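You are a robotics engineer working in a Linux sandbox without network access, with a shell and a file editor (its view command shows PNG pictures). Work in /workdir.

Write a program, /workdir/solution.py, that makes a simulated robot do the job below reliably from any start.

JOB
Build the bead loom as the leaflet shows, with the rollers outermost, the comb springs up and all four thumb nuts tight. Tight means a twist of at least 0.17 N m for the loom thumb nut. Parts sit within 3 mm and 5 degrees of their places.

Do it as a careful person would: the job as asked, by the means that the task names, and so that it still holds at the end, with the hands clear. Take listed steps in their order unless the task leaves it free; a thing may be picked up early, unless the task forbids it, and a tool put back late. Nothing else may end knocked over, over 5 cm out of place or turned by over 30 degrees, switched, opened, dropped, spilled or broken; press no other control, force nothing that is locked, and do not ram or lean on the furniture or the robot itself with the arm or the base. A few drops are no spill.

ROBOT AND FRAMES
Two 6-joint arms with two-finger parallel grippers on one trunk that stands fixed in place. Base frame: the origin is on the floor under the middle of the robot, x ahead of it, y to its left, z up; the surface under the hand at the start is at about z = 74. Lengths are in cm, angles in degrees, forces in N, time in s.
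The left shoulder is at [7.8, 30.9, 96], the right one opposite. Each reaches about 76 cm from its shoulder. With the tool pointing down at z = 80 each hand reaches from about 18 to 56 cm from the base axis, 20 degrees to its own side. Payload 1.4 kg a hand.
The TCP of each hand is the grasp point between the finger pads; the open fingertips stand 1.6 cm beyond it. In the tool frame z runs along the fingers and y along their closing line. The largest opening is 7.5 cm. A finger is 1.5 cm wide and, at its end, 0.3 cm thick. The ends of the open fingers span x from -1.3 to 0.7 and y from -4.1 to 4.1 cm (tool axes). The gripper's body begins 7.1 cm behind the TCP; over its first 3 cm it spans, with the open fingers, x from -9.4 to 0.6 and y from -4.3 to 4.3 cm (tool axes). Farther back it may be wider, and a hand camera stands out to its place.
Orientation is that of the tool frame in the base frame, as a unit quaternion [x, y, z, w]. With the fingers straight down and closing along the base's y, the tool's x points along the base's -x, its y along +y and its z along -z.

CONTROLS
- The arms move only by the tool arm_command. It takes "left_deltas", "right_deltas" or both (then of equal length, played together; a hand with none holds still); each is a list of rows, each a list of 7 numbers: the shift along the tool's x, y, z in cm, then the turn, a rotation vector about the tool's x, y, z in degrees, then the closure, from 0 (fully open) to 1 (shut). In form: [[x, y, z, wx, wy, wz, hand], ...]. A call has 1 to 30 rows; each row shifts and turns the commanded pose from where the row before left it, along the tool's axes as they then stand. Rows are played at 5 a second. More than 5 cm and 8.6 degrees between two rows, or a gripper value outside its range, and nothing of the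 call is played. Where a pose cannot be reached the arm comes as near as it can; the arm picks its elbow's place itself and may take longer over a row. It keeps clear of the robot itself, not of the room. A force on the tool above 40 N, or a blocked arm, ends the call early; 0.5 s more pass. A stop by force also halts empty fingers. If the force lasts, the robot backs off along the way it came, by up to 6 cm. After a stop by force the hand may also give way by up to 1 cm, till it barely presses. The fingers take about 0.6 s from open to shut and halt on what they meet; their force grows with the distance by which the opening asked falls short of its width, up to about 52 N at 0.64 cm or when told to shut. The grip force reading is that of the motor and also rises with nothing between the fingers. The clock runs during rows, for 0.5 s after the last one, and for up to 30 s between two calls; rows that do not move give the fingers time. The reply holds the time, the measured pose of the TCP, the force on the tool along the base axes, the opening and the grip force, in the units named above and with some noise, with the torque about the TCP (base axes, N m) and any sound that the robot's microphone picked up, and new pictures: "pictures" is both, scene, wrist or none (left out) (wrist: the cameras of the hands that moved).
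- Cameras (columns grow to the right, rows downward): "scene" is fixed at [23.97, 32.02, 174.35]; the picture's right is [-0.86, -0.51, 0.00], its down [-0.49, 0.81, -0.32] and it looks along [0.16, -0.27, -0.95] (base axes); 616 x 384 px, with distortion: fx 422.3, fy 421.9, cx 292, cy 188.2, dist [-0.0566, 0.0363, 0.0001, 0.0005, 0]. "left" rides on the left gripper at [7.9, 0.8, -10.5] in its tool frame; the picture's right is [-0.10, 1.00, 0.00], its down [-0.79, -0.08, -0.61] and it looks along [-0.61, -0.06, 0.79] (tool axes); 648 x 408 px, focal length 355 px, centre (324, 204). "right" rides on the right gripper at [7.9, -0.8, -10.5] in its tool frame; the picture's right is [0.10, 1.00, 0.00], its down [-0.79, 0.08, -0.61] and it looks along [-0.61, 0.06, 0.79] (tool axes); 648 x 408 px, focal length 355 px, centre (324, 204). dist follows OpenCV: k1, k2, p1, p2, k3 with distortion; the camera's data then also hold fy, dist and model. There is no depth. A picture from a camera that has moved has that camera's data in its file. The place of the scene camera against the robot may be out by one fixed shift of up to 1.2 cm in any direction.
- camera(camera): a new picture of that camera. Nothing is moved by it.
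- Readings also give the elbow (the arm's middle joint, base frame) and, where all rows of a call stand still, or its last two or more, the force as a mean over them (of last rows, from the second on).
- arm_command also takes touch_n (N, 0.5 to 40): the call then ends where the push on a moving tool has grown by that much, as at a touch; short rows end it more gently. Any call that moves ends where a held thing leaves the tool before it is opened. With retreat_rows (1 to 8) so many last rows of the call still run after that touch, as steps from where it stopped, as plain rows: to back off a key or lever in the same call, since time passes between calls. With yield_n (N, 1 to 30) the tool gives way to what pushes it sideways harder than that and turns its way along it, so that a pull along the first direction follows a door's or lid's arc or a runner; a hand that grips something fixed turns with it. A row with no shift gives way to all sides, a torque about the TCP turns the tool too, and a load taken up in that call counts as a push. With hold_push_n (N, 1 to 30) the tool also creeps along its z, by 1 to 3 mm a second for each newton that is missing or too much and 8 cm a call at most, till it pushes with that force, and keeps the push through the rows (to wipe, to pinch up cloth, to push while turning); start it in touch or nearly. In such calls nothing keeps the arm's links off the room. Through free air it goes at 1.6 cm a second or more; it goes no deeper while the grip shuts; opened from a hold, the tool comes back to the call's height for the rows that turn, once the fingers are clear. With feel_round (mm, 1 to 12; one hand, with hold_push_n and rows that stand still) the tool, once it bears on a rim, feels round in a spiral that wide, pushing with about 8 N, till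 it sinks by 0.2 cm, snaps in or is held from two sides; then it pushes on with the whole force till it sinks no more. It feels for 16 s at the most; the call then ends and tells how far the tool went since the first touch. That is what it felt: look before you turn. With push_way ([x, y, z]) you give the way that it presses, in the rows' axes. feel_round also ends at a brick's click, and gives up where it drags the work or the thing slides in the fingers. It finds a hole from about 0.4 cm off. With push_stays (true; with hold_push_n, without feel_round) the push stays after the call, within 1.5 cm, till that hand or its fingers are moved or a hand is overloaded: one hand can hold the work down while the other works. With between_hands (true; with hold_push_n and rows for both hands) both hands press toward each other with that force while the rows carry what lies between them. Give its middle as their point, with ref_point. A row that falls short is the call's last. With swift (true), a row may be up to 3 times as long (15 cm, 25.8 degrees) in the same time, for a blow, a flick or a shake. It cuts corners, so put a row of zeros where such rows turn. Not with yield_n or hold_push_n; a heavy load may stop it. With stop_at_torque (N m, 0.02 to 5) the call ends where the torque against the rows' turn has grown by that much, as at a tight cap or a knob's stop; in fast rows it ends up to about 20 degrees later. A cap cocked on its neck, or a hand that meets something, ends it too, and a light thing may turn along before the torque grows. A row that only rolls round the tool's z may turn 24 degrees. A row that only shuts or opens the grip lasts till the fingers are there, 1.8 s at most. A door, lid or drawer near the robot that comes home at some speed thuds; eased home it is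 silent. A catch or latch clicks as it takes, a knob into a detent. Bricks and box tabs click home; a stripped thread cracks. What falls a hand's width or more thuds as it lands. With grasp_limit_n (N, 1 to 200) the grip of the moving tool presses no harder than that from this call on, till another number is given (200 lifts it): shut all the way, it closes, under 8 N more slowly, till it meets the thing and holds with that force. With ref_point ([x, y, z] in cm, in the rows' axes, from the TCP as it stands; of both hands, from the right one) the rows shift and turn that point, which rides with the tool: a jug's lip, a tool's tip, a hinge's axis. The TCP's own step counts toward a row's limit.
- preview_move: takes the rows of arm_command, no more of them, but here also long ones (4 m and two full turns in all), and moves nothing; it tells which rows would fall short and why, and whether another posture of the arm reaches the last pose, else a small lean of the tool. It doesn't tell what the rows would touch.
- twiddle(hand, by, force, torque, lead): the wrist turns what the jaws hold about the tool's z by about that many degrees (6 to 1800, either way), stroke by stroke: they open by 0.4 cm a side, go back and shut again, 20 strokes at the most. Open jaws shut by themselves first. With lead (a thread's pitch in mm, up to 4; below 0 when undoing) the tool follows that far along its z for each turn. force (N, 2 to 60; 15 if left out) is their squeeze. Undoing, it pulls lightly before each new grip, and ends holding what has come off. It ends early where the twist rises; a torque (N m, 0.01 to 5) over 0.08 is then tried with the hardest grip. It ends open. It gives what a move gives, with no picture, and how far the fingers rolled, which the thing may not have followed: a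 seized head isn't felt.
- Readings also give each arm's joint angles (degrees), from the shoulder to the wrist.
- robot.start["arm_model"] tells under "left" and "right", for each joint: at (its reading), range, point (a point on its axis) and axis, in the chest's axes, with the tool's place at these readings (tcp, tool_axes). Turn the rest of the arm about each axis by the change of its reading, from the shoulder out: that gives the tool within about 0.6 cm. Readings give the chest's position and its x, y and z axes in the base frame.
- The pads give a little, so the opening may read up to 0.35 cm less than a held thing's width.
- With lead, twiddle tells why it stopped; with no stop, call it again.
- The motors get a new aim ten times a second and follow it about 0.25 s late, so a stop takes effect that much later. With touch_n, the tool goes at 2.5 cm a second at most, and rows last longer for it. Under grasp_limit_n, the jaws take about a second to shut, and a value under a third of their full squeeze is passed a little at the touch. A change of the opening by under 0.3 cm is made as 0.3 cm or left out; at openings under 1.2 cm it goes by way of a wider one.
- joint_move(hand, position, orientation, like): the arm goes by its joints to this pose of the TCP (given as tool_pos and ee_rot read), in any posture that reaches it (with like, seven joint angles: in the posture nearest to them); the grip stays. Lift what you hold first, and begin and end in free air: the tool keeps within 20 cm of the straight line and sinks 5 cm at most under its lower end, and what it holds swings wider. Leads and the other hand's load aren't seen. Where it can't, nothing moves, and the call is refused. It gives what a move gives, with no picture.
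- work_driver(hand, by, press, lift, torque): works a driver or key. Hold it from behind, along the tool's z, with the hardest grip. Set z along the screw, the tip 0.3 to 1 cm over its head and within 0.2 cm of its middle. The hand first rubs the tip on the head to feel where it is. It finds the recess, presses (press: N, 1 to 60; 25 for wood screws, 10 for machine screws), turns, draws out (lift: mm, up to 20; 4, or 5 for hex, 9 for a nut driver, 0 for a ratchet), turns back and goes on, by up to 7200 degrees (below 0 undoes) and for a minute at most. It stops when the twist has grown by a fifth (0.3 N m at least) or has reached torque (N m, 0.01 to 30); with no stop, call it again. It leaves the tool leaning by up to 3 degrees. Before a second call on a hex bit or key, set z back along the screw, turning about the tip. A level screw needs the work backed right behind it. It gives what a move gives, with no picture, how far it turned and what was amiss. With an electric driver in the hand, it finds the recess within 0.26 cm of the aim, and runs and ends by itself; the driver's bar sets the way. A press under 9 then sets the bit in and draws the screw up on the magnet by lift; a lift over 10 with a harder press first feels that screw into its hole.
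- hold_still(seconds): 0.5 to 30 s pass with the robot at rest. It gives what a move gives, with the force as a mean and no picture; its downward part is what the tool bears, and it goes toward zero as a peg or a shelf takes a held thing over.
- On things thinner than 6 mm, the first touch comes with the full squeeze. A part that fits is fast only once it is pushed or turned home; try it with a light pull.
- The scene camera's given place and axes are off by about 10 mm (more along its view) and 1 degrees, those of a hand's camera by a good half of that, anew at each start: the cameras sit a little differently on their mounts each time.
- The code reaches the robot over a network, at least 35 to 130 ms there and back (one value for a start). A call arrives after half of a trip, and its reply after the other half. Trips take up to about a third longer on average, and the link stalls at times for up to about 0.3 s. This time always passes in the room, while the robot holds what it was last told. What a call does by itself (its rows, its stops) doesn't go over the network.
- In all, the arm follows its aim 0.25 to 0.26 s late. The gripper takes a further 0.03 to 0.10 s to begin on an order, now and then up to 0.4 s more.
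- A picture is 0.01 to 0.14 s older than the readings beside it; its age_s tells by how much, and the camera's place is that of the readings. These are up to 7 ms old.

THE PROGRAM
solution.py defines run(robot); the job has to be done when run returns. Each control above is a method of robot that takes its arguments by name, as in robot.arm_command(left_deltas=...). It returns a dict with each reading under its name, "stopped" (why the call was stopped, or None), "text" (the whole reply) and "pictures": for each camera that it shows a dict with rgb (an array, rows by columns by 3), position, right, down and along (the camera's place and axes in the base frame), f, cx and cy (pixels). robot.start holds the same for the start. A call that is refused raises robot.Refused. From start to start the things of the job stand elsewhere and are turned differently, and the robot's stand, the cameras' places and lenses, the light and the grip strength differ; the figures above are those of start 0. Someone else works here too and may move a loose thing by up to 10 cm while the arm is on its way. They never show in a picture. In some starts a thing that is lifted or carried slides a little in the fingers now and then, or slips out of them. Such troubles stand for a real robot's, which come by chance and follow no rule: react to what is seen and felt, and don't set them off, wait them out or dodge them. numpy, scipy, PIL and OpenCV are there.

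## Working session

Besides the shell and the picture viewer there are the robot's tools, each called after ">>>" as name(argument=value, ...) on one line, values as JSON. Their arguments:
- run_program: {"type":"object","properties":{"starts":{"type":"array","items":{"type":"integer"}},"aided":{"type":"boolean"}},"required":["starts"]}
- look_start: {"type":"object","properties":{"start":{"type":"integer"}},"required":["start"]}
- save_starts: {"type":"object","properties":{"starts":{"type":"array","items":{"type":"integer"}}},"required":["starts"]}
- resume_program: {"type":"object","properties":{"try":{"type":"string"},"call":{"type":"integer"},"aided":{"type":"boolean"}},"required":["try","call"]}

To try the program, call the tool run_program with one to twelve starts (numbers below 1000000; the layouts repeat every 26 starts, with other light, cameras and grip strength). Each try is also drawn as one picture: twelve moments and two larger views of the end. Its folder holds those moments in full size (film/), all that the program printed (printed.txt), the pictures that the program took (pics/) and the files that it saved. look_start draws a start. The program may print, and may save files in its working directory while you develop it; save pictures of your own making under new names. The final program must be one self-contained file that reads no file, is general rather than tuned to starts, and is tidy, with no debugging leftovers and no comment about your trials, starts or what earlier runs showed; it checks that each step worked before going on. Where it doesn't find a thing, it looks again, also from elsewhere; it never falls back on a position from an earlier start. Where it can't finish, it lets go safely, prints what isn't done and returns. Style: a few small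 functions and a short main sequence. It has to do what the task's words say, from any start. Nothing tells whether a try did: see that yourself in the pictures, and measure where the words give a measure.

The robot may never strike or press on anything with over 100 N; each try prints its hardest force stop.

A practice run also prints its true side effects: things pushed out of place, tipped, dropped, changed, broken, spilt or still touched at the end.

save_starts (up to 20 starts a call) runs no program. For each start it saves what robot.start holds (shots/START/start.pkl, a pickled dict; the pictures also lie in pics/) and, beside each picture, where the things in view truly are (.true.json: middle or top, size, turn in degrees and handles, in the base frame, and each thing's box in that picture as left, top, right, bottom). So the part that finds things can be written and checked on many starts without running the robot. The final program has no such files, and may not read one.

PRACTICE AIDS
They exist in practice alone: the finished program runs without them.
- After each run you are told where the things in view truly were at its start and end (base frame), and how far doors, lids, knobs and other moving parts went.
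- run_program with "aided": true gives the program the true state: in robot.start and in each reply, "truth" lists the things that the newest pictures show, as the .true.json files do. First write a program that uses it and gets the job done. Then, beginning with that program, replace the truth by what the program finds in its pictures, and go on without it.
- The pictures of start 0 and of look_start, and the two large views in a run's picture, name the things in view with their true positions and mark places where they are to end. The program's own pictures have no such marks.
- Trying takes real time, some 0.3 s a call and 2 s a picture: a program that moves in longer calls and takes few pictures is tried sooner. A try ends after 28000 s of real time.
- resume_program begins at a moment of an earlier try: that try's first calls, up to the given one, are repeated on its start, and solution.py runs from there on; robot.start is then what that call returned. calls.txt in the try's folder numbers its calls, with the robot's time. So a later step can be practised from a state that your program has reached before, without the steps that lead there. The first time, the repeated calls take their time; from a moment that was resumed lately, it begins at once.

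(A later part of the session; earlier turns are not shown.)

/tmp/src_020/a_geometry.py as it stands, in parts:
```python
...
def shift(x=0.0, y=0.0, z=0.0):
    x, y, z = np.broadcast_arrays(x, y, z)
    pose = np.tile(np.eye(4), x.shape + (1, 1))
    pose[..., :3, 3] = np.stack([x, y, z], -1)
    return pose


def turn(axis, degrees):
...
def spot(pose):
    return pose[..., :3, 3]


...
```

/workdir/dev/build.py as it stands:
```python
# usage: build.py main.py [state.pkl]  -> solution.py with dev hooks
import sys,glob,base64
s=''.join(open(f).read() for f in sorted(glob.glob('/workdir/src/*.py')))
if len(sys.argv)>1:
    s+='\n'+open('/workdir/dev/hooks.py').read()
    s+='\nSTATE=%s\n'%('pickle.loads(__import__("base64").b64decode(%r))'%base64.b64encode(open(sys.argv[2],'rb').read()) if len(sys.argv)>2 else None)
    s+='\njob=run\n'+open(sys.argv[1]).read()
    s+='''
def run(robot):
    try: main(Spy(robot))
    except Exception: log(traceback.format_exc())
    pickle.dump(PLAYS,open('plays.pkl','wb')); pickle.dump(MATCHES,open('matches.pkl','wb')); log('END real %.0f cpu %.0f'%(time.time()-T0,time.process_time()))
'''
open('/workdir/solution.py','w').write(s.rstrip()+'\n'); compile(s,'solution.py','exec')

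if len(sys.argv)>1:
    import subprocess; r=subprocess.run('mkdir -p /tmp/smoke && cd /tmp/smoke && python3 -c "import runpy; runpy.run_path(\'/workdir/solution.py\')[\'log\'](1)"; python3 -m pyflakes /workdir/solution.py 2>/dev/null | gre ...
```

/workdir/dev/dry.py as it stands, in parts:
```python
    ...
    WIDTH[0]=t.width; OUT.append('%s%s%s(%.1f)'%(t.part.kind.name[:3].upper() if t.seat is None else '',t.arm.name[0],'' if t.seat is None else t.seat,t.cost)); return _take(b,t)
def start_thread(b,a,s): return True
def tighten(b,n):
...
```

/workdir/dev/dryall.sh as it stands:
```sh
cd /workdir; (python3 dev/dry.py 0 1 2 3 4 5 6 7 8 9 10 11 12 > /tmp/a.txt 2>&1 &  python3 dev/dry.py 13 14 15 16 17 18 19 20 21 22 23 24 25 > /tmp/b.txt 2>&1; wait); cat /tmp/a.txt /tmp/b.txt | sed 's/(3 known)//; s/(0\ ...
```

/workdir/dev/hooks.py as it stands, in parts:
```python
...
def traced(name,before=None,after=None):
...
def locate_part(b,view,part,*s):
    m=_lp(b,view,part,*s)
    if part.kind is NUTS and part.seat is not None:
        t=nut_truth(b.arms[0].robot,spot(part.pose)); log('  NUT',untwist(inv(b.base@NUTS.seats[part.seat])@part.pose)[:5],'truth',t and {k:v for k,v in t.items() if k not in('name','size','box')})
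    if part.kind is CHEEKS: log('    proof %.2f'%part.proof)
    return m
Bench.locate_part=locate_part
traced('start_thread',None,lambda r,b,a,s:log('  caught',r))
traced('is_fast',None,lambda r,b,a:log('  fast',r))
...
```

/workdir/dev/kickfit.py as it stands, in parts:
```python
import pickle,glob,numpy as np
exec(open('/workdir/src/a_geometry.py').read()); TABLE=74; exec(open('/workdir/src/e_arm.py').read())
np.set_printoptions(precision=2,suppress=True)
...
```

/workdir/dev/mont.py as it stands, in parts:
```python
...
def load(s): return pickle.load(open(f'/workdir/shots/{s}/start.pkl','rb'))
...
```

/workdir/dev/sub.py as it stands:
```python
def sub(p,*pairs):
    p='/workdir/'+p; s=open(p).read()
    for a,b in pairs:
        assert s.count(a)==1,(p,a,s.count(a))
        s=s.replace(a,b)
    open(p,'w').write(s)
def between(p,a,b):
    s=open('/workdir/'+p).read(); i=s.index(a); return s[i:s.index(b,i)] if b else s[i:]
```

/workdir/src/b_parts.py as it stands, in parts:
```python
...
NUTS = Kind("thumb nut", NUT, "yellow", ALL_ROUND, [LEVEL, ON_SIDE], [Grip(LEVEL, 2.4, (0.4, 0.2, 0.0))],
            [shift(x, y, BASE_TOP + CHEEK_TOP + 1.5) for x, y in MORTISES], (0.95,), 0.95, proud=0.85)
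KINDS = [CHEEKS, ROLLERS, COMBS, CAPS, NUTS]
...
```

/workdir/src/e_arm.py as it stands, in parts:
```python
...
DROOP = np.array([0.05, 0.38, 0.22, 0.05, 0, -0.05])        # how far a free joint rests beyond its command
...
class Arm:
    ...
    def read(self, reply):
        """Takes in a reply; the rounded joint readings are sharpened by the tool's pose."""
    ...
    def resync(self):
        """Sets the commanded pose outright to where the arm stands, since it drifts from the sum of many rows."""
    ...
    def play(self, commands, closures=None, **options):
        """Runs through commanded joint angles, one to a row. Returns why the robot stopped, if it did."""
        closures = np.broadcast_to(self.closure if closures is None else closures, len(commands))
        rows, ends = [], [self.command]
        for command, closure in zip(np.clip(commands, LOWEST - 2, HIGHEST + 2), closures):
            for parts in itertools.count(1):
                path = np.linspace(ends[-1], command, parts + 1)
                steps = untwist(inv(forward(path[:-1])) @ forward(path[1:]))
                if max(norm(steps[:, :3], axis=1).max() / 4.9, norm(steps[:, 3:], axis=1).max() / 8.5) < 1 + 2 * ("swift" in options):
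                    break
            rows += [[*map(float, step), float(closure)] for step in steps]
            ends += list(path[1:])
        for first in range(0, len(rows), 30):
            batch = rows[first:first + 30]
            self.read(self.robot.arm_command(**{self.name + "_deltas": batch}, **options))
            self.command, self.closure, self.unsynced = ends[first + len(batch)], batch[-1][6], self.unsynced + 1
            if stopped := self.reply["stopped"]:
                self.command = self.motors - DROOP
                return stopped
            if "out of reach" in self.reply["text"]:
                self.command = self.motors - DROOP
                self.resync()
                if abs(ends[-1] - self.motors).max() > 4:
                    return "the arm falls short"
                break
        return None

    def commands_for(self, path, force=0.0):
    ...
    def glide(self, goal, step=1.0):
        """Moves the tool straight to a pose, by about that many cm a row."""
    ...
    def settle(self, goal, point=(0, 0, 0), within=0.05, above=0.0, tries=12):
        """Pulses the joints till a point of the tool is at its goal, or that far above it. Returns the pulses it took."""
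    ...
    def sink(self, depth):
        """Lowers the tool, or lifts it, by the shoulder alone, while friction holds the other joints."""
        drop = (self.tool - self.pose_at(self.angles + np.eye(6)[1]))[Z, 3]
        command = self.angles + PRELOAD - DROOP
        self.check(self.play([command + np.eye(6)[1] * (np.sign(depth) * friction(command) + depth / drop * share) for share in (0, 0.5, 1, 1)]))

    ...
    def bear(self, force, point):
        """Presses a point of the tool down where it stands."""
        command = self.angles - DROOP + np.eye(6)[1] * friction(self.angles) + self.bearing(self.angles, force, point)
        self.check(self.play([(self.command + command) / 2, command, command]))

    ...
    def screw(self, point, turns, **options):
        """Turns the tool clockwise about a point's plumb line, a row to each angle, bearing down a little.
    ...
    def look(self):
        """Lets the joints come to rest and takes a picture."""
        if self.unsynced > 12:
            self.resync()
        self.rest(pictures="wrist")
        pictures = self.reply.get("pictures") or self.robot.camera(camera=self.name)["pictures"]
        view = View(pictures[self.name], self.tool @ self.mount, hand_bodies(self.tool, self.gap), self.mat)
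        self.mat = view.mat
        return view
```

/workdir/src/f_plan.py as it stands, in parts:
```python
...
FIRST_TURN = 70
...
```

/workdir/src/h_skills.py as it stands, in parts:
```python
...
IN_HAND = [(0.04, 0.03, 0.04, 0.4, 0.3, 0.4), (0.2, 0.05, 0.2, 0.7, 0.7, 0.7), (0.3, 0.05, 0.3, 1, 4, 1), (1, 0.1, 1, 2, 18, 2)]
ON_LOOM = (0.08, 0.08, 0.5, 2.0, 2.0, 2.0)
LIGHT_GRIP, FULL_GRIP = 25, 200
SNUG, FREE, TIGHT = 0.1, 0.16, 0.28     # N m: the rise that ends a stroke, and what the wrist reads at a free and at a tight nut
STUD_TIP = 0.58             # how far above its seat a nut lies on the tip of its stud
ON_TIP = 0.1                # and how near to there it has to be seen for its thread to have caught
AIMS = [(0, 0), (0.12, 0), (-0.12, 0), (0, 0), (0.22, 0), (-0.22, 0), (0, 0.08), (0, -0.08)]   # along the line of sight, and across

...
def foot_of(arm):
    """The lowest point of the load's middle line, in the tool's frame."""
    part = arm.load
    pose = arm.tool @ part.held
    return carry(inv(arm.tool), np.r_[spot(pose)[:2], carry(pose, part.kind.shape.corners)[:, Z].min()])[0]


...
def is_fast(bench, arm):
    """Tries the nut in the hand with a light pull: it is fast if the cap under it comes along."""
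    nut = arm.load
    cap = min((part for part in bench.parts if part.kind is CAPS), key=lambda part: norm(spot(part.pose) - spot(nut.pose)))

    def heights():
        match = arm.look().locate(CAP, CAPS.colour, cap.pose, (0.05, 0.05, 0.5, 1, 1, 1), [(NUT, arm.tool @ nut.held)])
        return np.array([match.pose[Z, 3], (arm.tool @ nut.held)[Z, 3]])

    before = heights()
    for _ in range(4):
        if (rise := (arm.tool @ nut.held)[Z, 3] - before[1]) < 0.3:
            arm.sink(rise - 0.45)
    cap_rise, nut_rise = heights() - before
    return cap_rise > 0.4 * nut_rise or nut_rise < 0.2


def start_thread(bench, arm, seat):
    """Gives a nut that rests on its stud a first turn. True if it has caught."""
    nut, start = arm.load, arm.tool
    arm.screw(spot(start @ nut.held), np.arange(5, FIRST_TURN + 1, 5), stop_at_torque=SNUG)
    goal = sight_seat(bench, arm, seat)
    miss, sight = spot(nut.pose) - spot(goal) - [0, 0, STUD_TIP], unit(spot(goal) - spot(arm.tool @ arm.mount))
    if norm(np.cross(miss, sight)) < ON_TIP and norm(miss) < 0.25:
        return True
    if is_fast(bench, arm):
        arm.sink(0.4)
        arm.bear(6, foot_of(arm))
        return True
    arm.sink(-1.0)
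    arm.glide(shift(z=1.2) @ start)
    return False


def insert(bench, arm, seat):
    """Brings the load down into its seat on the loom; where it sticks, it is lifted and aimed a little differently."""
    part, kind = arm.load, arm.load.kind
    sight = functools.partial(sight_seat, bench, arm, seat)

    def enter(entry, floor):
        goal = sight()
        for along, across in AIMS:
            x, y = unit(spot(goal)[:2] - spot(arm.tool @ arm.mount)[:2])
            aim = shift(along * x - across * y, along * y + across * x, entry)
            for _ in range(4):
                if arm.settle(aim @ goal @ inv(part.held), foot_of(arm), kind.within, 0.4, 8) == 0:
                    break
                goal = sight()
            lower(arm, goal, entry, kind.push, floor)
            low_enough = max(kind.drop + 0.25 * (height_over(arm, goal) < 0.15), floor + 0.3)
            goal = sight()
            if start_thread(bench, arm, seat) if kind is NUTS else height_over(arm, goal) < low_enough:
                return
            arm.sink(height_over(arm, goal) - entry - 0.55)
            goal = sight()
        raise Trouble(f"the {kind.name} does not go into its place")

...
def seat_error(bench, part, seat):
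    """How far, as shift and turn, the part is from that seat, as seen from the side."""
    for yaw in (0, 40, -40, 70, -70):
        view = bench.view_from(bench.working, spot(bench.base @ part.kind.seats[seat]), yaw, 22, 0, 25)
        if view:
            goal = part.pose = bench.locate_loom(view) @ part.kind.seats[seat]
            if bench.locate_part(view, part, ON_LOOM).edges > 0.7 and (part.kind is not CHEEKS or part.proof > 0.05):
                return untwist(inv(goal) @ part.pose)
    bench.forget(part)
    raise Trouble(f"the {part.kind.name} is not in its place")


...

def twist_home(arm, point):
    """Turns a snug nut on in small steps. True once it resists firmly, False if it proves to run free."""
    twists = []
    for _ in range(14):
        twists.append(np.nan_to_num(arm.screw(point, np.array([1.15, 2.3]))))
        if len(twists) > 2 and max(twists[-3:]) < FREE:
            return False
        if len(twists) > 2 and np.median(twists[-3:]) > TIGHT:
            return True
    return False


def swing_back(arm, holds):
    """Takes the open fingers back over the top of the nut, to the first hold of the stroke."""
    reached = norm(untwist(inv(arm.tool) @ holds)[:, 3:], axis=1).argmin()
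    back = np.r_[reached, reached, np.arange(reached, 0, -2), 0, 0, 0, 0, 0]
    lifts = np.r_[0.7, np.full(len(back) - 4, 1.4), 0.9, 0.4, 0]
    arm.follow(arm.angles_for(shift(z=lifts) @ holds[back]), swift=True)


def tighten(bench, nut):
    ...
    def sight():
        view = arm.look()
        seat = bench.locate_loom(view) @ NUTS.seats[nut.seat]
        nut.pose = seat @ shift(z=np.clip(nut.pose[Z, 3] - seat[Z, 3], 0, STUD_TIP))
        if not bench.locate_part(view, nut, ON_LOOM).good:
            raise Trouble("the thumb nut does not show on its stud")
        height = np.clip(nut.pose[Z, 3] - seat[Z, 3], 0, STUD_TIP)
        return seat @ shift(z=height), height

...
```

```bash
cd /workdir; python3 - <<'E'
exec(open('dev/sub.py').read())
sub('src/e_arm.py',
('''            if stopped := self.reply["stopped"]:
                self.command = self.motors - DROOP
                return stopped
            if "out of reach" in self.reply["text"]:
                self.command = self.motors - DROOP
                self.resync()
                if abs(ends[-1] - self.motors).max() > 4:
                    return "the arm falls short"
                break
        return None
''','''            stopped = self.reply["stopped"]
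            if stopped or "out of reach" in self.reply["text"]:
                self.command = self.motors - DROOP
                self.resync()
                return stopped or ("the arm falls short" if abs(ends[-1] - self.motors).max() > 4 else None)
        return None
'''),
('if self.unsynced > 12:','if self.unsynced > 12 or abs(self.command - self.motors).max() > 3.5:'))
sub('src/b_parts.py',('(0.95,), 0.95, proud=0.85)','(0.8,), 0.8, proud=0.85)'))
sub('src/h_skills.py',
('ON_TIP = 0.1                # and how near to there it has to be seen for its thread to have caught\n',''),
('ON_LOOM = (0.08, 0.08, 0.5, 2.0, 2.0, 2.0)\n','ON_LOOM = [(0.08, 0.08, 0.5, 2.0, 2.0, 2.0), (0.5, 0.5, 0.8, 6.0, 6.0, 8.0)]\n'),
('bench.locate_part(view, part, ON_LOOM)','bench.locate_part(view, part, *ON_LOOM)'),
('bench.locate_part(view, nut, ON_LOOM)','bench.locate_part(view, nut, ON_LOOM[0])'),
('0.1, 0.16, 0.28 ','0.1, 0.16, 0.33 '),
(between('src/h_skills.py','def start_thread(','def insert('),'''def start_thread(bench, arm):
    """Gives a nut that rests on its stud a first turn. If it has not caught, it is turned back and lifted."""
    start = arm.tool
    arm.screw(spot(start @ arm.load.held), np.arange(5, FIRST_TURN + 1, 5), stop_at_torque=SNUG)
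    if is_fast(bench, arm):
        arm.sink(0.4)
        arm.bear(6, foot_of(arm))
        return True
    arm.glide(shift(z=0.5) @ start)
    return False


'''),
('start_thread(bench, arm, seat) if','start_thread(bench, arm) if'),
('''            for _ in range(4):
                if arm.settle(aim @ goal @ inv(part.held), foot_of(arm), kind.within, 0.4, 8) == 0:
''','''            for within in kind.within * np.linspace(1, 2, 7):
                if arm.settle(aim @ goal @ inv(part.held), foot_of(arm), within, 0.4, 8) == 0:
'''),
(between('src/h_skills.py','def twist_home(','def swing_back('),'''def twist_home(arm, point):
    """Turns a snug nut on in small, growing steps. True once it resists firmly, False if it proves to run free."""
    twists, step = [], 2.5
    for firm in np.linspace(TIGHT, 0.8 * TIGHT, 12):
        twists.append(np.nan_to_num(arm.screw(point, np.array([0.5, 1]) * step)))
        step += 0.6 * (twists[-1] < TIGHT)
        if len(twists) > 2 and max(twists[-3:]) < FREE:
            return False
        if len(twists) > 2 and np.median(twists[-3:]) > firm:
            return True
    return False


'''))
sub('dev/hooks.py',("traced('start_thread',None,lambda r,b,a,s:","traced('start_thread',None,lambda r,b,a:"))
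sub('dev/dry.py',("def start_thread(b,a,s)","def start_thread(b,a)"))
E
sed -n '/^def is_fast/,/^def start_thread/p' src/h_skills.py; cat /tmp/dry.txt | cut -c1-200 | grep -E "skew|tight|[A-Z]{3}" | head -20; python3 dev/build.py dev/m10.py
```

```text
def is_fast(bench, arm):
    """Tries the nut in the hand with a light pull: it is fast if the cap under it comes along."""
    nut = arm.load
    cap = min((part for part in bench.parts if part.kind is CAPS), key=lambda part: norm(spot(part.pose) - spot(nut.pose)))

    def heights():
        match = arm.look().locate(CAP, CAPS.colour, cap.pose, (0.05, 0.05, 0.5, 1, 1, 1), [(NUT, arm.tool @ nut.held)])
        return np.array([match.pose[Z, 3], (arm.tool @ nut.held)[Z, 3]])

    before = heights()
    for _ in range(4):
        if (rise := (arm.tool @ nut.held)[Z, 3] - before[1]) < 0.3:
            arm.sink(rise - 0.45)
    cap_rise, nut_rise = heights() - before
    return cap_rise > 0.4 * nut_rise or nut_rise < 0.2


def start_thread(bench, arm):
0 | l1 l3 E l0(4.5) E l2(3.9) | l1(3.1) r0 | r0 COMr(2.6) l1 | CAPl(9.1) l1 E r0(5.3) skew20 l3(5.9) r2(3.6) |  THUr(2.9) l1 <l 8/210> r0(2.1) <r 24/135> r2 <r 4/210> 39s 400
1 | CHEl(2.6) r0 l2 l1 l3 | r0 r1(3.1) | r0 COMr(3.8) l1 | l1 E r0(3.7) l2(5.7) l3(1.5) |  r0 <r 8/210> r2 <r 0/210> THUr(5.8) l1 <l 4/210> 37s 396
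2 | CHEl(2.6) r0 l2(1.0) l1 l3 | r0 r1(1.8) | r0 r1(1.9) | l1(1.2) l3 r0(1.4) r2 |  l1 <l 0/210> r0 <r 0/210> r2 <r 0/210> 25s 353
3 | l0 l1 l2 l3 | l1(1.0) r0 | COMr(3.0) l1 r0 | l1 l3 CAPr(6.5) l0 l2 |  THUr(8.6) l1 <l 0/210> r0 <r 4/210> r2 <l 0/210> 47s 402
4 | CHEl(3.7) r0(1.1) l1 l3 E l2(4.0) | r0 ROLr(2.6) l1 | COMr(2.9) l1 r0 | E l1(3.9) E r0(7.5) skew20 l2(9.1) E CAPr(9.2) l3 |  r0(3.3) <r 28/120> r2 <r 4/210> THUr(6.9) l1(1.6) <l 24/150> 55s 449
5 | l1 l0 E l2 l3 | l1 r0 | r0 COMr(2.7) l1 | l1 l3 r0(8.4) l2 |  r0 <r 4/210> r2 <l 0/210> THUr(5.0) l1 <l 0/210> 68s 377
6 | CHEl(2.6) r0 l2 l1 l3 | r0 r1(3.1) | COMr(3.1) l1 r0 | r0(1.1) skew40 r2(8.9) l1(4.0) l3(2.6) |  l1 <l 4/210> r0(2.1) <r 8/210> r2 <r 0/210> 44s 374
7 | l1 l3 CHEl(2.7) r0 l2 | r0 r1(3.1) | COMr(3.8) l1 r0 | l1 l3(6.5) r0(2.1) l2(2.1) |  r0 <r 8/210> r2 <r 0/210> THUr(3.9) l1 <l 4/210> 41s 396
8 | l0(1.5) l1 l2 l3 | r1(1.8) r0 | r0 r1(2.5) | r0(1.1) l1 r2 l3 |  r0 <r 0/210> r2 <r 0/210> THUr(2.7) l1 <l 0/210> 40s 357
9 | l1 l3 E l0(4.5) l2 | r0 l1(3.1) | r0 COMr(3.0) l1 | l1(3.3) E l3(5.3) E r0(5.3) skew40 l2(11.4) |  THUr(7.9) l1 <l 8/210> r0(4.3) <r 24/135> r2(1.9) <r 4/210> 38s 379
10 | l1 l3 E l0(2.3) l2 | l1 r0 | r0(1.7) COMr(3.8) l1 | E l1(3.2) E l0(5.4) skew20 CAPr(11.3) l3 E l2(4.9) |  r0(3.8) <l 32/120> r2 <l 8/210> THUr(10.4) l1 <l 8/210> 37s 401
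11 | l1 l3 E l0(4.5) l2 | l1(3.1) r0 | r0 COMr(3.8) l1 | l1(1.7) r0(5.9) l2(4.0) E CAPl(7.4) l3 |  l1 <l 8/210> r0(3.3) <r 24/135> r2 <r 4/210> 30s 374
12 | CHEl(2.6) r0 l2 l1 l3 | l1(1.1) r0 | r0 COMr(2.6) l1 | l1(1.0) l3(2.2) r0(2.5) r2(3.9) |  r0 <r 8/210> r2 <r 0/210> THUr(4.2) l1 <l 4/210> 23s 391
13 | l1 l3 E l0(2.2) l2 | tight l1(1.2) r0(2.7) | r0 COMr(2.6) l1 | l1(1.0) l3(3.8) E r0(5.2) l2 |  r0(1.2) <r 20/150> r2 <r 4/210> THUr(5.1) l1 <l 0/210> 35s 375
14 | l1 l3 E l0(4.5) l2(1.0) | ROLr(3.5) l1 r0(1.5) | r0 COMr(2.6) l1 | skew20 r0(9.0) E l1(4.0) skew40 l2(9.0) E CAPl(8.6) l3 |  l1 <l 8/210> r0(2.1) <r 24/135> r2(3.8) <r 4/210> 31s 400
15 | l1 l0(1.9) l3 l2 | r0 l1 | r0 COMr(3.5) l1 | l1 skew40 r0(9.1) E l3(3.8) l2(4.8) |  THUr(2.6) l1 <l 0/210> r0(1.5) <r 20/150> r2 <r 4/210> 38s 376
16 | l1 l0 l2 l3 | l1 r0 | COMr(3.1) l1 r0 | l1 l3 r0(3.8) r2(2.0) |  l1(2.0) <l 0/210> r0(2.1) <l 12/210> r2 <l 0/210> 26s 353
17 | l1 l0 E l2 l3 | r0(1.0) l1 | r0(1.7) COMr(2.8) l1 | E l1(3.7) E l0(3.1) E r2(5.5) l3(3.8) |  l1(2.2) <l 0/210> r0(3.8) <l 16/180> r2(1.5) <l 0/210> 24s 357
18 | l1 l3 E l0(4.5) l2(1.0) | l1(3.1) r0 | COMr(3.1) l1 r0(1.2) | E l1(5.2) E r0(6.1) E CAPl(8.7) l3 skew20 l2(7.1) |  r0(4.3) <r 24/135> r2 <r 4/210> THUr(6.7) l1 <l 8/210> 52s 401
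19 | l1 l3 E l0(2.5) l2 | l1 r0 | r0(1.7) skew40 COMr(11.5) l1 | l1 E l0(5.4) skew20 CAPr(11.0) l3 E l2(4.3) |  r0(3.8) <l 32/120> r2 <l 8/210> THUr(6.5) l1 <l 8/210> 62s 397
```

>>> run_program(starts=[27,29,30,32,33,35,36,38,40,41,42,45], aided=true)

```text
start 27: the program ran to its end; ended at 6431 s after 2575 calls; force stops 2, the hardest at 40 N; side effects: loom nut on the floor; picture: runs/024_start27/film.png
truly, at the start (base frame, cm): loom base middle [43.8, 3.5, 75.1], turned -90.0 degrees; loom cheek middle [37.4, 37.1, 78.5], turned -111.0 degrees; saddle cap middle [58.0, 24.3, 74.7], turned -112.0 degrees; loom cheek middle [42.5, 35.2, 78.5], turned 69.0 degrees; saddle cap middle [58.5, 13.2, 74.7], turned -81.0 degrees; loom cheek middle [47.6, 33.2, 78.5], turned -111.0 degrees; saddle cap middle [57.3, -1.4, 74.7], turned -63.0 degrees; loom cheek middle [52.8, 31.2, 78.5], turned -111.0 degrees; saddle cap middle [58.2, -13.4, 74.7], turned -83.0 degrees; warp roller middle [50.2, -19.8, 75.2], turned -27.0 degrees; comb bar middle [38.1, -31.2, 75.9], turned -96.0 degrees; warp roller middle [38.6, -26.4, 75.9], turned -96.0 degrees; comb bar middle [44.2, -38.8, 75.2], turned 128.0 degrees; loom thumb nut middle [53.4, -37.6, 74.7], turned -127.0 degrees; loom thumb nut middle [59.9, -35.1, 74.7], turned -106.0 degrees; loom thumb nut middle [57.7, -21.8, 74.7], turned -163.0 degrees
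truly, at the end (base frame, cm): loom base middle [43.6, 3.6, 75.1], turned -90.0 degrees; loom cheek middle [48.2, -8.9, 78.7], turned -90.0 degrees; saddle cap middle [39.0, 16.1, 81.3], turned 91.0 degrees; loom cheek middle [39.2, -8.9, 78.7], turned -90.0 degrees; saddle cap middle [48.0, 16.2, 81.3], turned -91.0 degrees; loom cheek middle [48.0, 16.1, 78.7], turned 90.0 degrees; saddle cap middle [39.2, -9.0, 81.3], turned -89.0 degrees; loom cheek middle [39.0, 16.0, 78.7], turned 90.0 degrees; saddle cap middle [48.2, -8.9, 81.3], turned -90.0 degrees; warp roller middle [43.5, 18.1, 79.2], turned -90.0 degrees; comb bar middle [43.7, -6.9, 80.8], turned -89.0 degrees; warp roller middle [43.7, -10.9, 79.2], turned -90.0 degrees; comb bar middle [43.6, 14.1, 80.8], turned -90.0 degrees; loom thumb nut middle [48.0, 16.1, 82.7], turned 114.0 degrees; loom thumb nut middle [48.2, -8.9, 82.7], turned 45.0 degrees; loom thumb nut middle [39.2, -8.9, 82.7], turned 44.0 degrees

start 29: the program ran to its end; ended at 1908 s after 1069 calls; force stops 0; side effects: none; picture: runs/024_start29/film.png
truly, at the start (base frame, cm): loom base middle [36.7, 10.6, 75.1], turned -90.0 degrees; loom cheek middle [28.9, 39.5, 78.5], turned -84.0 degrees; saddle cap middle [48.1, 32.9, 74.7], turned 48.0 degrees; loom cheek middle [34.4, 40.1, 78.5], turned 96.0 degrees; saddle cap middle [51.4, 14.7, 74.7], turned -91.0 degrees; loom cheek middle [39.8, 40.7, 78.5], turned -84.0 degrees; saddle cap middle [51.7, 4.1, 74.7], turned -97.0 degrees; loom cheek middle [45.3, 41.3, 78.5], turned -84.0 degrees; saddle cap middle [52.2, -27.4, 74.7], turned 89.0 degrees; warp roller middle [46.8, -9.1, 75.2], turned -44.0 degrees; comb bar middle [45.1, -25.6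, 75.2], turned -37.0 degrees; warp roller middle [31.7, -18.6, 75.9], turned -90.0 degrees; comb bar middle [25.6, -33.6, 75.2], turned 42.0 degrees; loom thumb nut middle [49.3, -33.7, 74.7], turned 55.0 degrees; loom thumb nut middle [55.0, -17.7, 74.7], turned -113.0 degrees; loom thumb nut middle [50.5, -15.6, 74.7], turned -131.0 degrees
truly, at the end (base frame, cm): loom base middle [36.7, 10.6, 75.1], turned -90.0 degrees; loom cheek middle [41.2, 23.1, 78.7], turned 90.0 degrees; saddle cap middle [41.2, 23.1, 81.3], turned 90.0 degrees; loom cheek middle [32.2, 23.1, 78.7], turned 90.0 degrees; saddle cap middle [41.2, -1.9, 81.3], turned -91.0 degrees; loom cheek middle [41.2, -1.9, 78.7], turned -90.0 degrees; saddle cap middle [32.2, -1.8, 81.3], turned 90.0 degrees; loom cheek middle [32.2, -1.9, 78.7], turned -90.0 degrees; saddle cap middle [32.2, 23.1, 81.3], turned -90.0 degrees; comb bar middle [36.8, 0.1, 80.8], turned -90.0 degrees; warp roller middle [36.7, 25.1, 79.2], turned -90.0 degrees; comb bar middle [36.8, 21.1, 80.8], turned -90.0 degrees; loom thumb nut middle [49.3, -33.7, 74.7], turned 55.0 degrees; loom thumb nut middle [55.0, -17.7, 74.7], turned -113.0 degrees; loom thumb nut middle [50.5, -15.6, 74.7], turned -131.0 degrees; loom thumb nut middle [24.8, -5.9, 74.7], turned -132.0 degrees

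start 30: the program ran to its end; ended at 2719 s after 1443 calls; force stops 0; side effects: none; picture: runs/024_start30/film.png
truly, at the start (base frame, cm): loom base middle [50.8, 3.5, 75.1], turned -90.0 degrees; loom cheek middle [41.7, 34.1, 78.5], turned -93.0 degrees; saddle cap middle [61.3, 24.6, 74.7], turned 56.0 degrees; loom cheek middle [47.2, 33.9, 78.5], turned 87.0 degrees; saddle cap middle [64.3, 17.2, 74.7], turned -69.0 degrees; loom cheek middle [52.6, 33.6, 78.5], turned -93.0 degrees; saddle cap middle [68.6, -18.6, 74.7], turned -43.0 degrees; loom cheek middle [58.1, 33.3, 78.5], turned -93.0 degrees; saddle cap middle [62.6, -38.6, 74.7], turned 60.0 degrees; warp roller middle [45.8, -20.3, 75.9], turned -90.0 degrees; comb bar middle [45.8, -30.5, 75.9], turned -90.0 degrees; warp roller middle [45.8, -25.7, 75.9], turned -90.0 degrees; comb bar middle [40.8, -40.9, 75.2], turned 55.0 degrees; loom thumb nut middle [57.6, -35.1, 74.7], turned -59.0 degrees; loom thumb nut middle [63.0, -20.5, 74.7], turned 156.0 degrees; loom thumb nut middle [66.3, -30.7, 74.7], turned 12.0 degrees
truly, at the end (base frame, cm): loom base middle [50.8, 3.5, 75.1], turned -90.0 degrees; loom cheek middle [55.3, -9.0, 78.7], turned -90.0 degrees; saddle cap middle [55.4, 16.1, 81.3], turned 90.0 degrees; loom cheek middle [55.4, 16.0, 78.7], turned 90.0 degrees; saddle cap middle [46.3, 16.1, 81.3], turned -90.0 degrees; loom cheek middle [46.4, 16.0, 78.7], turned 89.0 degrees; saddle cap middle [46.3, -9.0, 81.3], turned -90.0 degrees; loom cheek middle [46.3, -8.9, 78.7], turned -91.0 degrees; saddle cap middle [55.3, -9.0, 81.3], turned 90.0 degrees; warp roller middle [50.8, -11.0, 79.2], turned -90.0 degrees; comb bar middle [50.9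, 14.1, 80.8], turned 90.0 degrees; warp roller middle [50.9, 18.1, 79.2], turned 90.0 degrees; comb bar middle [50.8, -6.9, 80.8], turned 90.0 degrees; loom thumb nut middle [46.3, -8.9, 82.7], turned 128.0 degrees; loom thumb nut middle [55.3, -9.0, 82.7], turned -164.0 degrees; loom thumb nut middle [46.4, 16.0, 82.7], turned 144.0 degrees

start 32: the program ran to its end; ended at 2409 s after 1182 calls; force stops 0; side effects: none; picture: runs/024_start32/film.png
truly, at the start (base frame, cm): loom base middle [43.8, 3.5, 75.1], turned -90.0 degrees; loom cheek middle [35.0, 36.5, 78.5], turned -99.0 degrees; saddle cap middle [60.4, 29.4, 74.7], turned 73.0 degrees; loom cheek middle [40.4, 35.6, 78.5], turned 81.0 degrees; saddle cap middle [58.8, 11.8, 74.7], turned -77.0 degrees; loom cheek middle [45.8, 34.7, 78.5], turned -99.0 degrees; saddle cap middle [57.9, -6.6, 74.7], turned -67.0 degrees; loom cheek middle [51.2, 33.8, 78.5], turned -99.0 degrees; saddle cap middle [57.3, -31.3, 74.7], turned -4.0 degrees; warp roller middle [38.8, -20.3, 75.9], turned -90.0 degrees; comb bar middle [31.3, -29.3, 75.2], turned 170.0 degrees; warp roller middle [50.1, -41.0, 75.2], turned 38.0 degrees; comb bar middle [38.8, -35.1, 75.9], turned -90.0 degrees; loom thumb nut middle [31.4, -12.4, 74.7], turned -33.0 degrees; loom thumb nut middle [59.3, -18.0, 74.7], turned -158.0 degrees; loom thumb nut middle [52.2, -19.0, 74.7], turned 166.0 degrees
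truly, at the end (base frame, cm): loom base middle [43.7, 3.5, 75.1], turned -90.0 degrees; loom cheek middle [48.2, 16.0, 78.7], turned 90.0 degrees; saddle cap middle [39.2, -8.9, 81.3], turned 90.0 degrees; loom cheek middle [39.2, -9.0, 78.7], turned -90.0 degrees; saddle cap middle [39.2, 16.0, 81.3], turned -90.0 degrees; loom cheek middle [39.2, 16.0, 78.7], turned 90.0 degrees; saddle cap middle [48.2, 16.0, 81.3], turned -91.0 degrees; loom cheek middle [48.2, -9.0, 78.7], turned -91.0 degrees; saddle cap middle [48.2, -9.0, 81.3], turned 89.0 degrees; warp roller middle [43.7, -11.0, 79.2], turned -90.0 degrees; comb bar middle [43.7, 14.0, 80.8], turned 90.0 degrees; warp roller middle [43.8, 18.0, 79.2], turned 90.0 degrees; comb bar middle [43.7, -7.0, 80.8], turned -90.0 degrees; loom thumb nut middle [39.2, 16.0, 82.7], turned 167.0 degrees; loom thumb nut middle [48.2, 16.0, 82.7], turned -65.0 degrees; loom thumb nut middle [39.2, -9.0, 82.7], turned -50.0 degrees

start 33: the program ran to its end; ended at 2709 s after 1437 calls; force stops 0; side effects: none; picture: runs/024_start33/film.png
truly, at the start (base frame, cm): loom base middle [43.8, 3.5, 75.1], turned -90.0 degrees; loom cheek middle [38.7, 34.7, 78.5], turned -88.0 degrees; saddle cap middle [57.3, 18.5, 74.7], turned -90.0 degrees; loom cheek middle [44.2, 34.9, 78.5], turned 92.0 degrees; saddle cap middle [60.9, 28.9, 74.7], turned 33.0 degrees; loom cheek middle [49.7, 35.1, 78.5], turned -88.0 degrees; saddle cap middle [58.7, 0.7, 74.7], turned -75.0 degrees; loom cheek middle [55.2, 35.4, 78.5], turned -88.0 degrees; saddle cap middle [59.7, -25.4, 74.7], turned -41.0 degrees; warp roller middle [38.4, -21.5, 75.9], turned -89.0 degrees; comb bar middle [49.1, -41.3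, 75.2], turned -32.0 degrees; warp roller middle [48.0, -31.6, 75.2], turned -32.0 degrees; comb bar middle [32.2, -36.8, 75.2], turned 1.0 degrees; loom thumb nut middle [52.5, -22.8, 74.7], turned -158.0 degrees; loom thumb nut middle [54.7, -15.9, 74.7], turned 22.0 degrees; loom thumb nut middle [59.8, -19.8, 74.7], turned 43.0 degrees
truly, at the end (base frame, cm): loom base middle [43.7, 3.5, 75.1], turned -90.0 degrees; loom cheek middle [48.1, 16.0, 78.7], turned 90.0 degrees; saddle cap middle [48.1, 16.0, 81.3], turned -90.0 degrees; saddle cap middle [39.2, 15.9, 81.3], turned 90.0 degrees; loom cheek middle [39.1, 16.0, 78.7], turned 90.0 degrees; saddle cap middle [48.2, -8.9, 81.3], turned 90.0 degrees; warp roller middle [43.7, 18.0, 79.2], turned -90.0 degrees; comb bar middle [43.7, -7.0, 80.8], turned -90.0 degrees; comb bar middle [43.6, 14.0, 80.8], turned -90.0 degrees; loom thumb nut middle [48.2, -8.9, 82.7], turned 177.0 degrees; loom thumb nut middle [39.1, 16.0, 82.7], turned 176.0 degrees; loom thumb nut middle [48.1, 16.0, 82.7], turned 76.0 degrees; roller cradle middle [38.5, -28.8, 75.0], turned -89.0 degrees; slotted block middle [47.0, 35.0, 75.0], turned -87.0 degrees

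start 35: the program ran to its end; ended at 2707 s after 1425 calls; force stops 2, the hardest at 40 N; side effects: none; picture: runs/024_start35/film.png
truly, at the start (base frame, cm): loom base middle [47.3, 7.1, 75.1], turned -90.0 degrees; loom cheek middle [38.1, 35.2, 78.5], turned -94.0 degrees; saddle cap middle [59.9, 27.2, 74.7], turned 41.0 degrees; loom cheek middle [43.6, 34.8, 78.5], turned 86.0 degrees; saddle cap middle [61.3, 12.6, 74.7], turned -96.0 degrees; loom cheek middle [49.1, 34.5, 78.5], turned -94.0 degrees; saddle cap middle [62.0, 0.6, 74.7], turned -85.0 degrees; loom cheek middle [54.6, 34.2, 78.5], turned -94.0 degrees; saddle cap middle [62.0, -14.4, 74.7], turned 97.0 degrees; warp roller middle [42.3, -16.7, 75.9], turned -90.0 degrees; comb bar middle [42.3, -26.9, 75.9], turned -90.0 degrees; warp roller middle [36.0, -37.8, 75.2], turned 78.0 degrees; comb bar middle [56.3, -31.4, 75.2], turned -45.0 degrees; loom thumb nut middle [66.5, -24.4, 74.7], turned 92.0 degrees; loom thumb nut middle [59.7, -21.4, 74.7], turned 144.0 degrees; loom thumb nut middle [62.7, -33.7, 74.7], turned 29.0 degrees
truly, at the end (base frame, cm): loom base middle [47.3, 7.1, 75.1], turned -90.0 degrees; loom cheek middle [51.8, -5.4, 78.7], turned -90.0 degrees; saddle cap middle [51.8, 19.6, 81.3], turned 90.0 degrees; loom cheek middle [51.8, 19.6, 78.7], turned 90.0 degrees; saddle cap middle [42.8, 19.5, 81.3], turned -90.0 degrees; loom cheek middle [42.8, -5.5, 78.7], turned -90.0 degrees; saddle cap middle [42.8, -5.5, 81.3], turned -90.0 degrees; loom cheek middle [42.8, 19.5, 78.7], turned 90.0 degrees; saddle cap middle [51.8, -5.4, 81.3], turned 90.0 degrees; warp roller middle [47.3, 21.5, 79.2], turned -90.0 degrees; comb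 bar middle [47.3, -3.4, 80.8], turned -90.0 degrees; warp roller middle [47.3, -7.4, 79.2], turned 90.0 degrees; comb bar middle [47.2, 17.5, 80.8], turned -90.0 degrees; loom thumb nut middle [42.8, 19.5, 82.7], turned -73.0 degrees; loom thumb nut middle [51.8, -5.4, 82.7], turned -166.0 degrees; loom thumb nut middle [51.8, 19.6, 82.7], turned 106.0 degrees

start 36: the program ran to its end; ended at 2586 s after 1393 calls; force stops 0; side effects: none; picture: runs/024_start36/film.png
truly, at the start (base frame, cm): loom base middle [47.3, 14.1, 75.1], turned -90.0 degrees; loom cheek middle [37.4, 44.9, 78.5], turned -91.0 degrees; saddle cap middle [59.6, 31.7, 74.7], turned -97.0 degrees; loom cheek middle [42.9, 44.8, 78.5], turned 89.0 degrees; saddle cap middle [62.2, 17.8, 74.7], turned -81.0 degrees; loom cheek middle [48.4, 44.7, 78.5], turned -91.0 degrees; saddle cap middle [60.8, 9.1, 74.7], turned -90.0 degrees; loom cheek middle [53.9, 44.5, 78.5], turned -91.0 degrees; saddle cap middle [61.7, -1.1, 74.7], turned -92.0 degrees; warp roller middle [41.8, -9.5, 75.9], turned -87.0 degrees; comb bar middle [42.3, -19.7, 75.9], turned -87.0 degrees; warp roller middle [42.0, -14.9, 75.9], turned -87.0 degrees; comb bar middle [47.7, -29.0, 75.2], turned 128.0 degrees; loom thumb nut middle [53.8, -28.9, 74.7], turned -41.0 degrees; loom thumb nut middle [55.2, -8.0, 74.7], turned 21.0 degrees; loom thumb nut middle [64.8, -26.6, 74.7], turned 159.0 degrees
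truly, at the end (base frame, cm): loom base middle [47.2, 14.1, 75.1], turned -90.0 degrees; loom cheek middle [51.7, 26.6, 78.7], turned 90.0 degrees; saddle cap middle [51.7, 26.7, 81.3], turned -90.0 degrees; loom cheek middle [42.8, 1.6, 78.7], turned -90.0 degrees; saddle cap middle [42.8, 1.7, 81.3], turned -90.0 degrees; loom cheek middle [42.7, 26.6, 78.7], turned 90.0 degrees; saddle cap middle [51.8, 1.7, 81.3], turned -89.0 degrees; loom cheek middle [51.8, 1.6, 78.7], turned -90.0 degrees; saddle cap middle [42.7, 26.6, 81.3], turned 89.0 degrees; warp roller middle [47.2, 28.6, 79.2], turned -90.0 degrees; comb bar middle [47.3, 3.6, 80.8], turned -90.0 degrees; warp roller middle [47.3, -0.4, 79.2], turned -90.0 degrees; comb bar middle [47.1, 24.6, 80.8], turned -90.0 degrees; loom thumb nut middle [42.8, 1.6, 82.7], turned 60.0 degrees; loom thumb nut middle [51.8, 1.6, 82.7], turned -4.0 degrees; loom thumb nut middle [42.7, 26.6, 82.7], turned 62.0 degrees

start 38: the program ran to its end; ended at 2735 s after 1397 calls; force stops 1, the hardest at 40 N; side effects: none; picture: runs/024_start38/film.png
truly, at the start (base frame, cm): loom base middle [43.8, 3.5, 75.1], turned -90.0 degrees; loom cheek middle [36.7, 35.8, 78.5], turned -106.0 degrees; saddle cap middle [56.9, 23.4, 74.7], turned -119.0 degrees; loom cheek middle [42.0, 34.3, 78.5], turned 74.0 degrees; saddle cap middle [56.8, 11.0, 74.7], turned -71.0 degrees; loom cheek middle [47.3, 32.8, 78.5], turned -106.0 degrees; saddle cap middle [62.2, -22.8, 74.7], turned 58.0 degrees; loom cheek middle [52.6, 31.3, 78.5], turned -106.0 degrees; saddle cap middle [58.4, -11.2, 74.7], turned -100.0 degrees; warp roller middle [30.0, -17.4, 75.2], turned 173.0 degrees; comb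 bar middle [28.8, -31.5, 75.2], turned 2.0 degrees; warp roller middle [55.1, -36.3, 75.2], turned -145.0 degrees; comb bar middle [38.8, -35.1, 75.9], turned -90.0 degrees; loom thumb nut middle [53.9, -21.5, 74.7], turned -13.0 degrees; loom thumb nut middle [60.7, -17.5, 74.7], turned 36.0 degrees; loom thumb nut middle [49.3, -40.0, 74.7], turned -37.0 degrees
truly, at the end (base frame, cm): loom base middle [43.7, 3.5, 75.1], turned -90.0 degrees; loom cheek middle [48.2, 16.0, 78.7], turned 90.0 degrees; saddle cap middle [48.3, 16.0, 81.3], turned 89.0 degrees; loom cheek middle [39.2, -9.0, 78.7], turned -90.0 degrees; saddle cap middle [39.3, 16.0, 81.3], turned -90.0 degrees; loom cheek middle [39.2, 16.0, 78.7], turned 90.0 degrees; saddle cap middle [39.2, -9.0, 81.3], turned 90.0 degrees; loom cheek middle [48.2, -8.9, 78.7], turned -90.0 degrees; saddle cap middle [48.2, -9.0, 81.3], turned -90.0 degrees; warp roller middle [43.8, 18.0, 79.2], turned -90.0 degrees; comb bar middle [43.8, -7.0, 80.8], turned 90.0 degrees; warp roller middle [43.7, -11.0, 79.2], turned -90.0 degrees; comb bar middle [43.7, 14.0, 80.8], turned -90.0 degrees; loom thumb nut middle [39.2, -9.0, 82.7], turned 138.0 degrees; loom thumb nut middle [39.2, 16.0, 82.7], turned 85.0 degrees; loom thumb nut middle [48.2, -8.9, 82.7], turned 154.0 degrees

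start 40: the program ran to its end; ended at 2739 s after 1389 calls; force stops 0; side effects: none; picture: runs/024_start40/film.png
truly, at the start (base frame, cm): loom base middle [47.3, 7.1, 75.1], turned -90.0 degrees; loom cheek middle [38.3, 36.6, 78.5], turned -89.0 degrees; saddle cap middle [61.1, 22.1, 74.7], turned -101.0 degrees; loom cheek middle [43.8, 36.6, 78.5], turned 91.0 degrees; saddle cap middle [61.6, 11.6, 74.7], turned -122.0 degrees; loom cheek middle [49.3, 36.7, 78.5], turned -89.0 degrees; saddle cap middle [62.5, 2.8, 74.7], turned -83.0 degrees; loom cheek middle [54.8, 36.7, 78.5], turned -89.0 degrees; saddle cap middle [60.7, -8.9, 74.7], turned -89.0 degrees; warp roller middle [40.1, -13.9, 75.5], turned 43.0 degrees; comb bar middle [42.3, -26.9, 75.9], turned -90.0 degrees; warp roller middle [55.0, -35.8, 75.2], turned -96.0 degrees; comb bar middle [42.3, -31.5, 75.9], turned -90.0 degrees; loom thumb nut middle [64.9, -26.6, 74.7], turned -45.0 degrees; loom thumb nut middle [60.9, -21.8, 74.7], turned -125.0 degrees; loom thumb nut middle [32.2, -8.1, 74.7], turned -135.0 degrees
truly, at the end (base frame, cm): loom base middle [47.2, 7.1, 75.1], turned -90.0 degrees; loom cheek middle [51.8, -5.4, 78.7], turned -90.0 degrees; saddle cap middle [51.8, 19.6, 81.3], turned -90.0 degrees; loom cheek middle [51.8, 19.6, 78.7], turned 90.0 degrees; saddle cap middle [42.7, -5.4, 81.3], turned 90.0 degrees; loom cheek middle [42.7, -5.4, 78.7], turned -91.0 degrees; saddle cap middle [42.8, 19.6, 81.3], turned -90.0 degrees; loom cheek middle [42.7, 19.6, 78.7], turned 90.0 degrees; saddle cap middle [51.7, -5.4, 81.3], turned -90.0 degrees; warp roller middle [47.3, -7.4, 79.2], turned -90.0 degrees; comb bar middle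 [47.2, 17.6, 80.8], turned 90.0 degrees; warp roller middle [47.4, 21.5, 79.2], turned -90.0 degrees; comb bar middle [47.3, -3.4, 80.8], turned -90.0 degrees; loom thumb nut middle [42.7, 19.6, 82.7], turned 125.0 degrees; loom thumb nut middle [51.8, -5.4, 82.7], turned -88.0 degrees; loom thumb nut middle [51.8, 19.6, 82.7], turned 62.0 degrees

start 41: the program ran to its end; ended at 2605 s after 1326 calls; force stops 0; side effects: none; picture: runs/024_start41/film.png
truly, at the start (base frame, cm): loom base middle [43.8, 10.6, 75.1], turned -90.0 degrees; loom cheek middle [36.1, 40.3, 78.5], turned -101.0 degrees; saddle cap middle [56.9, 26.8, 74.7], turned -98.0 degrees; loom cheek middle [41.5, 39.2, 78.5], turned 79.0 degrees; saddle cap middle [59.2, 16.0, 74.7], turned -89.0 degrees; loom cheek middle [46.9, 38.1, 78.5], turned -101.0 degrees; saddle cap middle [59.9, 4.6, 74.7], turned -62.0 degrees; loom cheek middle [52.3, 37.0, 78.5], turned -101.0 degrees; saddle cap middle [58.9, -4.1, 74.7], turned -79.0 degrees; warp roller middle [38.8, -13.2, 75.9], turned -90.0 degrees; comb bar middle [51.5, -32.8, 75.2], turned -140.0 degrees; warp roller middle [30.6, -25.5, 75.2], turned -15.0 degrees; comb bar middle [37.7, -31.9, 75.4], turned 172.0 degrees; loom thumb nut middle [54.4, -12.8, 74.7], turned -41.0 degrees; loom thumb nut middle [56.1, -23.2, 74.7], turned 13.0 degrees; loom thumb nut middle [58.0, -17.3, 74.7], turned -107.0 degrees
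truly, at the end (base frame, cm): loom base middle [43.6, 10.6, 75.1], turned -90.0 degrees; loom cheek middle [48.1, 23.1, 78.7], turned 90.0 degrees; saddle cap middle [48.2, 23.1, 81.3], turned 90.0 degrees; loom cheek middle [39.1, -1.9, 78.7], turned -90.0 degrees; saddle cap middle [39.2, 23.1, 81.3], turned -90.0 degrees; loom cheek middle [39.1, 23.1, 78.7], turned 90.0 degrees; saddle cap middle [39.2, -1.8, 81.3], turned -90.0 degrees; loom cheek middle [48.2, -1.9, 78.7], turned -90.0 degrees; saddle cap middle [48.2, -1.9, 81.3], turned -90.0 degrees; warp roller middle [43.6, 25.1, 79.2], turned -90.0 degrees; comb bar middle [43.6, 21.1, 80.8], turned 90.0 degrees; warp roller middle [43.6, -3.9, 79.2], turned -90.0 degrees; comb bar middle [43.7, 0.1, 80.8], turned 90.0 degrees; loom thumb nut middle [48.1, 23.1, 82.7], turned 32.0 degrees; loom thumb nut middle [39.1, -1.9, 82.7], turned -173.0 degrees; loom thumb nut middle [48.2, -1.9, 82.7], turned -58.0 degrees

start 42: the program ran to its end; ended at 2462 s after 1230 calls; force stops 1, the hardest at 40 N; side effects: none; picture: runs/024_start42/film.png
truly, at the start (base frame, cm): loom base middle [40.2, 14.1, 75.1], turned -90.0 degrees; loom cheek middle [31.0, 41.1, 78.5], turned -90.0 degrees; saddle cap middle [52.9, 51.2, 74.7], turned 109.0 degrees; loom cheek middle [36.5, 41.1, 78.5], turned 90.0 degrees; saddle cap middle [53.5, 24.2, 74.7], turned -54.0 degrees; loom cheek middle [42.0, 41.2, 78.5], turned -90.0 degrees; saddle cap middle [56.4, -10.0, 74.7], turned -139.0 degrees; loom cheek middle [47.5, 41.2, 78.5], turned -90.0 degrees; saddle cap middle [54.8, -0.9, 74.7], turned -101.0 degrees; warp roller middle [35.2, -9.7, 75.9], turned -90.0 degrees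; comb bar middle [48.4, -25.6, 75.2], turned 28.0 degrees; warp roller middle [35.2, -15.1, 75.9], turned -90.0 degrees; comb bar middle [30.1, -30.2, 75.2], turned 67.0 degrees; loom thumb nut middle [47.7, -6.9, 74.7], turned -61.0 degrees; loom thumb nut middle [59.2, -15.1, 74.7], turned 157.0 degrees; loom thumb nut middle [52.9, -18.7, 74.7], turned -151.0 degrees
truly, at the end (base frame, cm): loom base middle [40.1, 14.1, 75.1], turned -90.0 degrees; loom cheek middle [44.6, 26.6, 78.7], turned 90.0 degrees; saddle cap middle [35.6, 26.6, 81.3], turned -90.0 degrees; loom cheek middle [44.7, 1.6, 78.7], turned -90.0 degrees; saddle cap middle [44.6, 26.7, 81.3], turned 90.0 degrees; loom cheek middle [35.6, 1.6, 78.7], turned -90.0 degrees; saddle cap middle [44.7, 1.6, 81.3], turned -90.0 degrees; loom cheek middle [35.6, 26.6, 78.7], turned 90.0 degrees; saddle cap middle [35.6, 1.6, 81.3], turned -90.0 degrees; warp roller middle [40.2, 28.6, 79.2], turned -90.0 degrees; comb bar middle [40.3, 3.6, 80.8], turned 90.0 degrees; warp roller middle [40.2, -0.3, 79.2], turned -90.0 degrees; comb bar middle [40.1, 24.7, 80.8], turned -90.0 degrees; loom thumb nut middle [35.6, 26.6, 82.7], turned 156.0 degrees; loom thumb nut middle [44.7, 1.6, 82.7], turned -157.0 degrees; loom thumb nut middle [35.6, 1.6, 82.7], turned -6.0 degrees

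start 45: the program ran to its end; ended at 2996 s after 1613 calls; force stops 1, the hardest at 40 N; side effects: none; picture: runs/024_start45/film.png
truly, at the start (base frame, cm): loom base middle [47.3, 14.2, 75.1], turned -90.0 degrees; loom cheek middle [40.6, 43.9, 78.5], turned -86.0 degrees; saddle cap middle [62.3, 30.2, 74.7], turned -105.0 degrees; loom cheek middle [46.1, 44.3, 78.5], turned 94.0 degrees; saddle cap middle [33.7, -0.3, 74.7], turned 129.0 degrees; loom cheek middle [51.5, 44.7, 78.5], turned -86.0 degrees; saddle cap middle [62.2, 13.5, 74.7], turned -81.0 degrees; loom cheek middle [57.0, 45.2, 78.5], turned -86.0 degrees; saddle cap middle [62.2, -0.3, 74.7], turned -104.0 degrees; warp roller middle [33.6, -11.7, 75.2], turned 150.0 degrees; comb bar middle [66.3, -20.4, 75.2], turned 162.0 degrees; warp roller middle [42.3, -15.0, 75.9], turned -90.0 degrees; comb bar middle [35.2, -29.1, 75.2], turned 179.0 degrees; loom thumb nut middle [54.4, -8.4, 74.7], turned -173.0 degrees; loom thumb nut middle [64.7, -8.3, 74.7], turned -124.0 degrees; loom thumb nut middle [50.8, -29.5, 74.7], turned -80.0 degrees
truly, at the end (base frame, cm): loom base middle [47.3, 14.2, 75.1], turned -90.0 degrees; loom cheek middle [51.8, 26.6, 78.7], turned 90.0 degrees; saddle cap middle [42.8, 26.7, 81.3], turned -91.0 degrees; loom cheek middle [42.8, 26.7, 78.7], turned 89.0 degrees; saddle cap middle [51.8, 26.7, 81.3], turned -90.0 degrees; loom cheek middle [42.8, 1.6, 78.7], turned -91.0 degrees; saddle cap middle [42.8, 1.7, 81.3], turned -91.0 degrees; loom cheek middle [51.8, 1.7, 78.7], turned -90.0 degrees; saddle cap middle [51.8, 1.6, 81.3], turned -90.0 degrees; warp roller middle [47.2, 28.6, 79.2], turned -90.0 degrees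; comb bar middle [47.2, 3.6, 80.8], turned -90.0 degrees; warp roller middle [47.3, -0.3, 79.2], turned -90.0 degrees; comb bar middle [47.2, 24.7, 80.8], turned 90.0 degrees; loom thumb nut middle [51.8, 1.7, 82.7], turned 165.0 degrees; loom thumb nut middle [42.8, 26.7, 82.7], turned 20.0 degrees; loom thumb nut middle [42.8, 1.6, 82.7], turned -82.0 degrees
```

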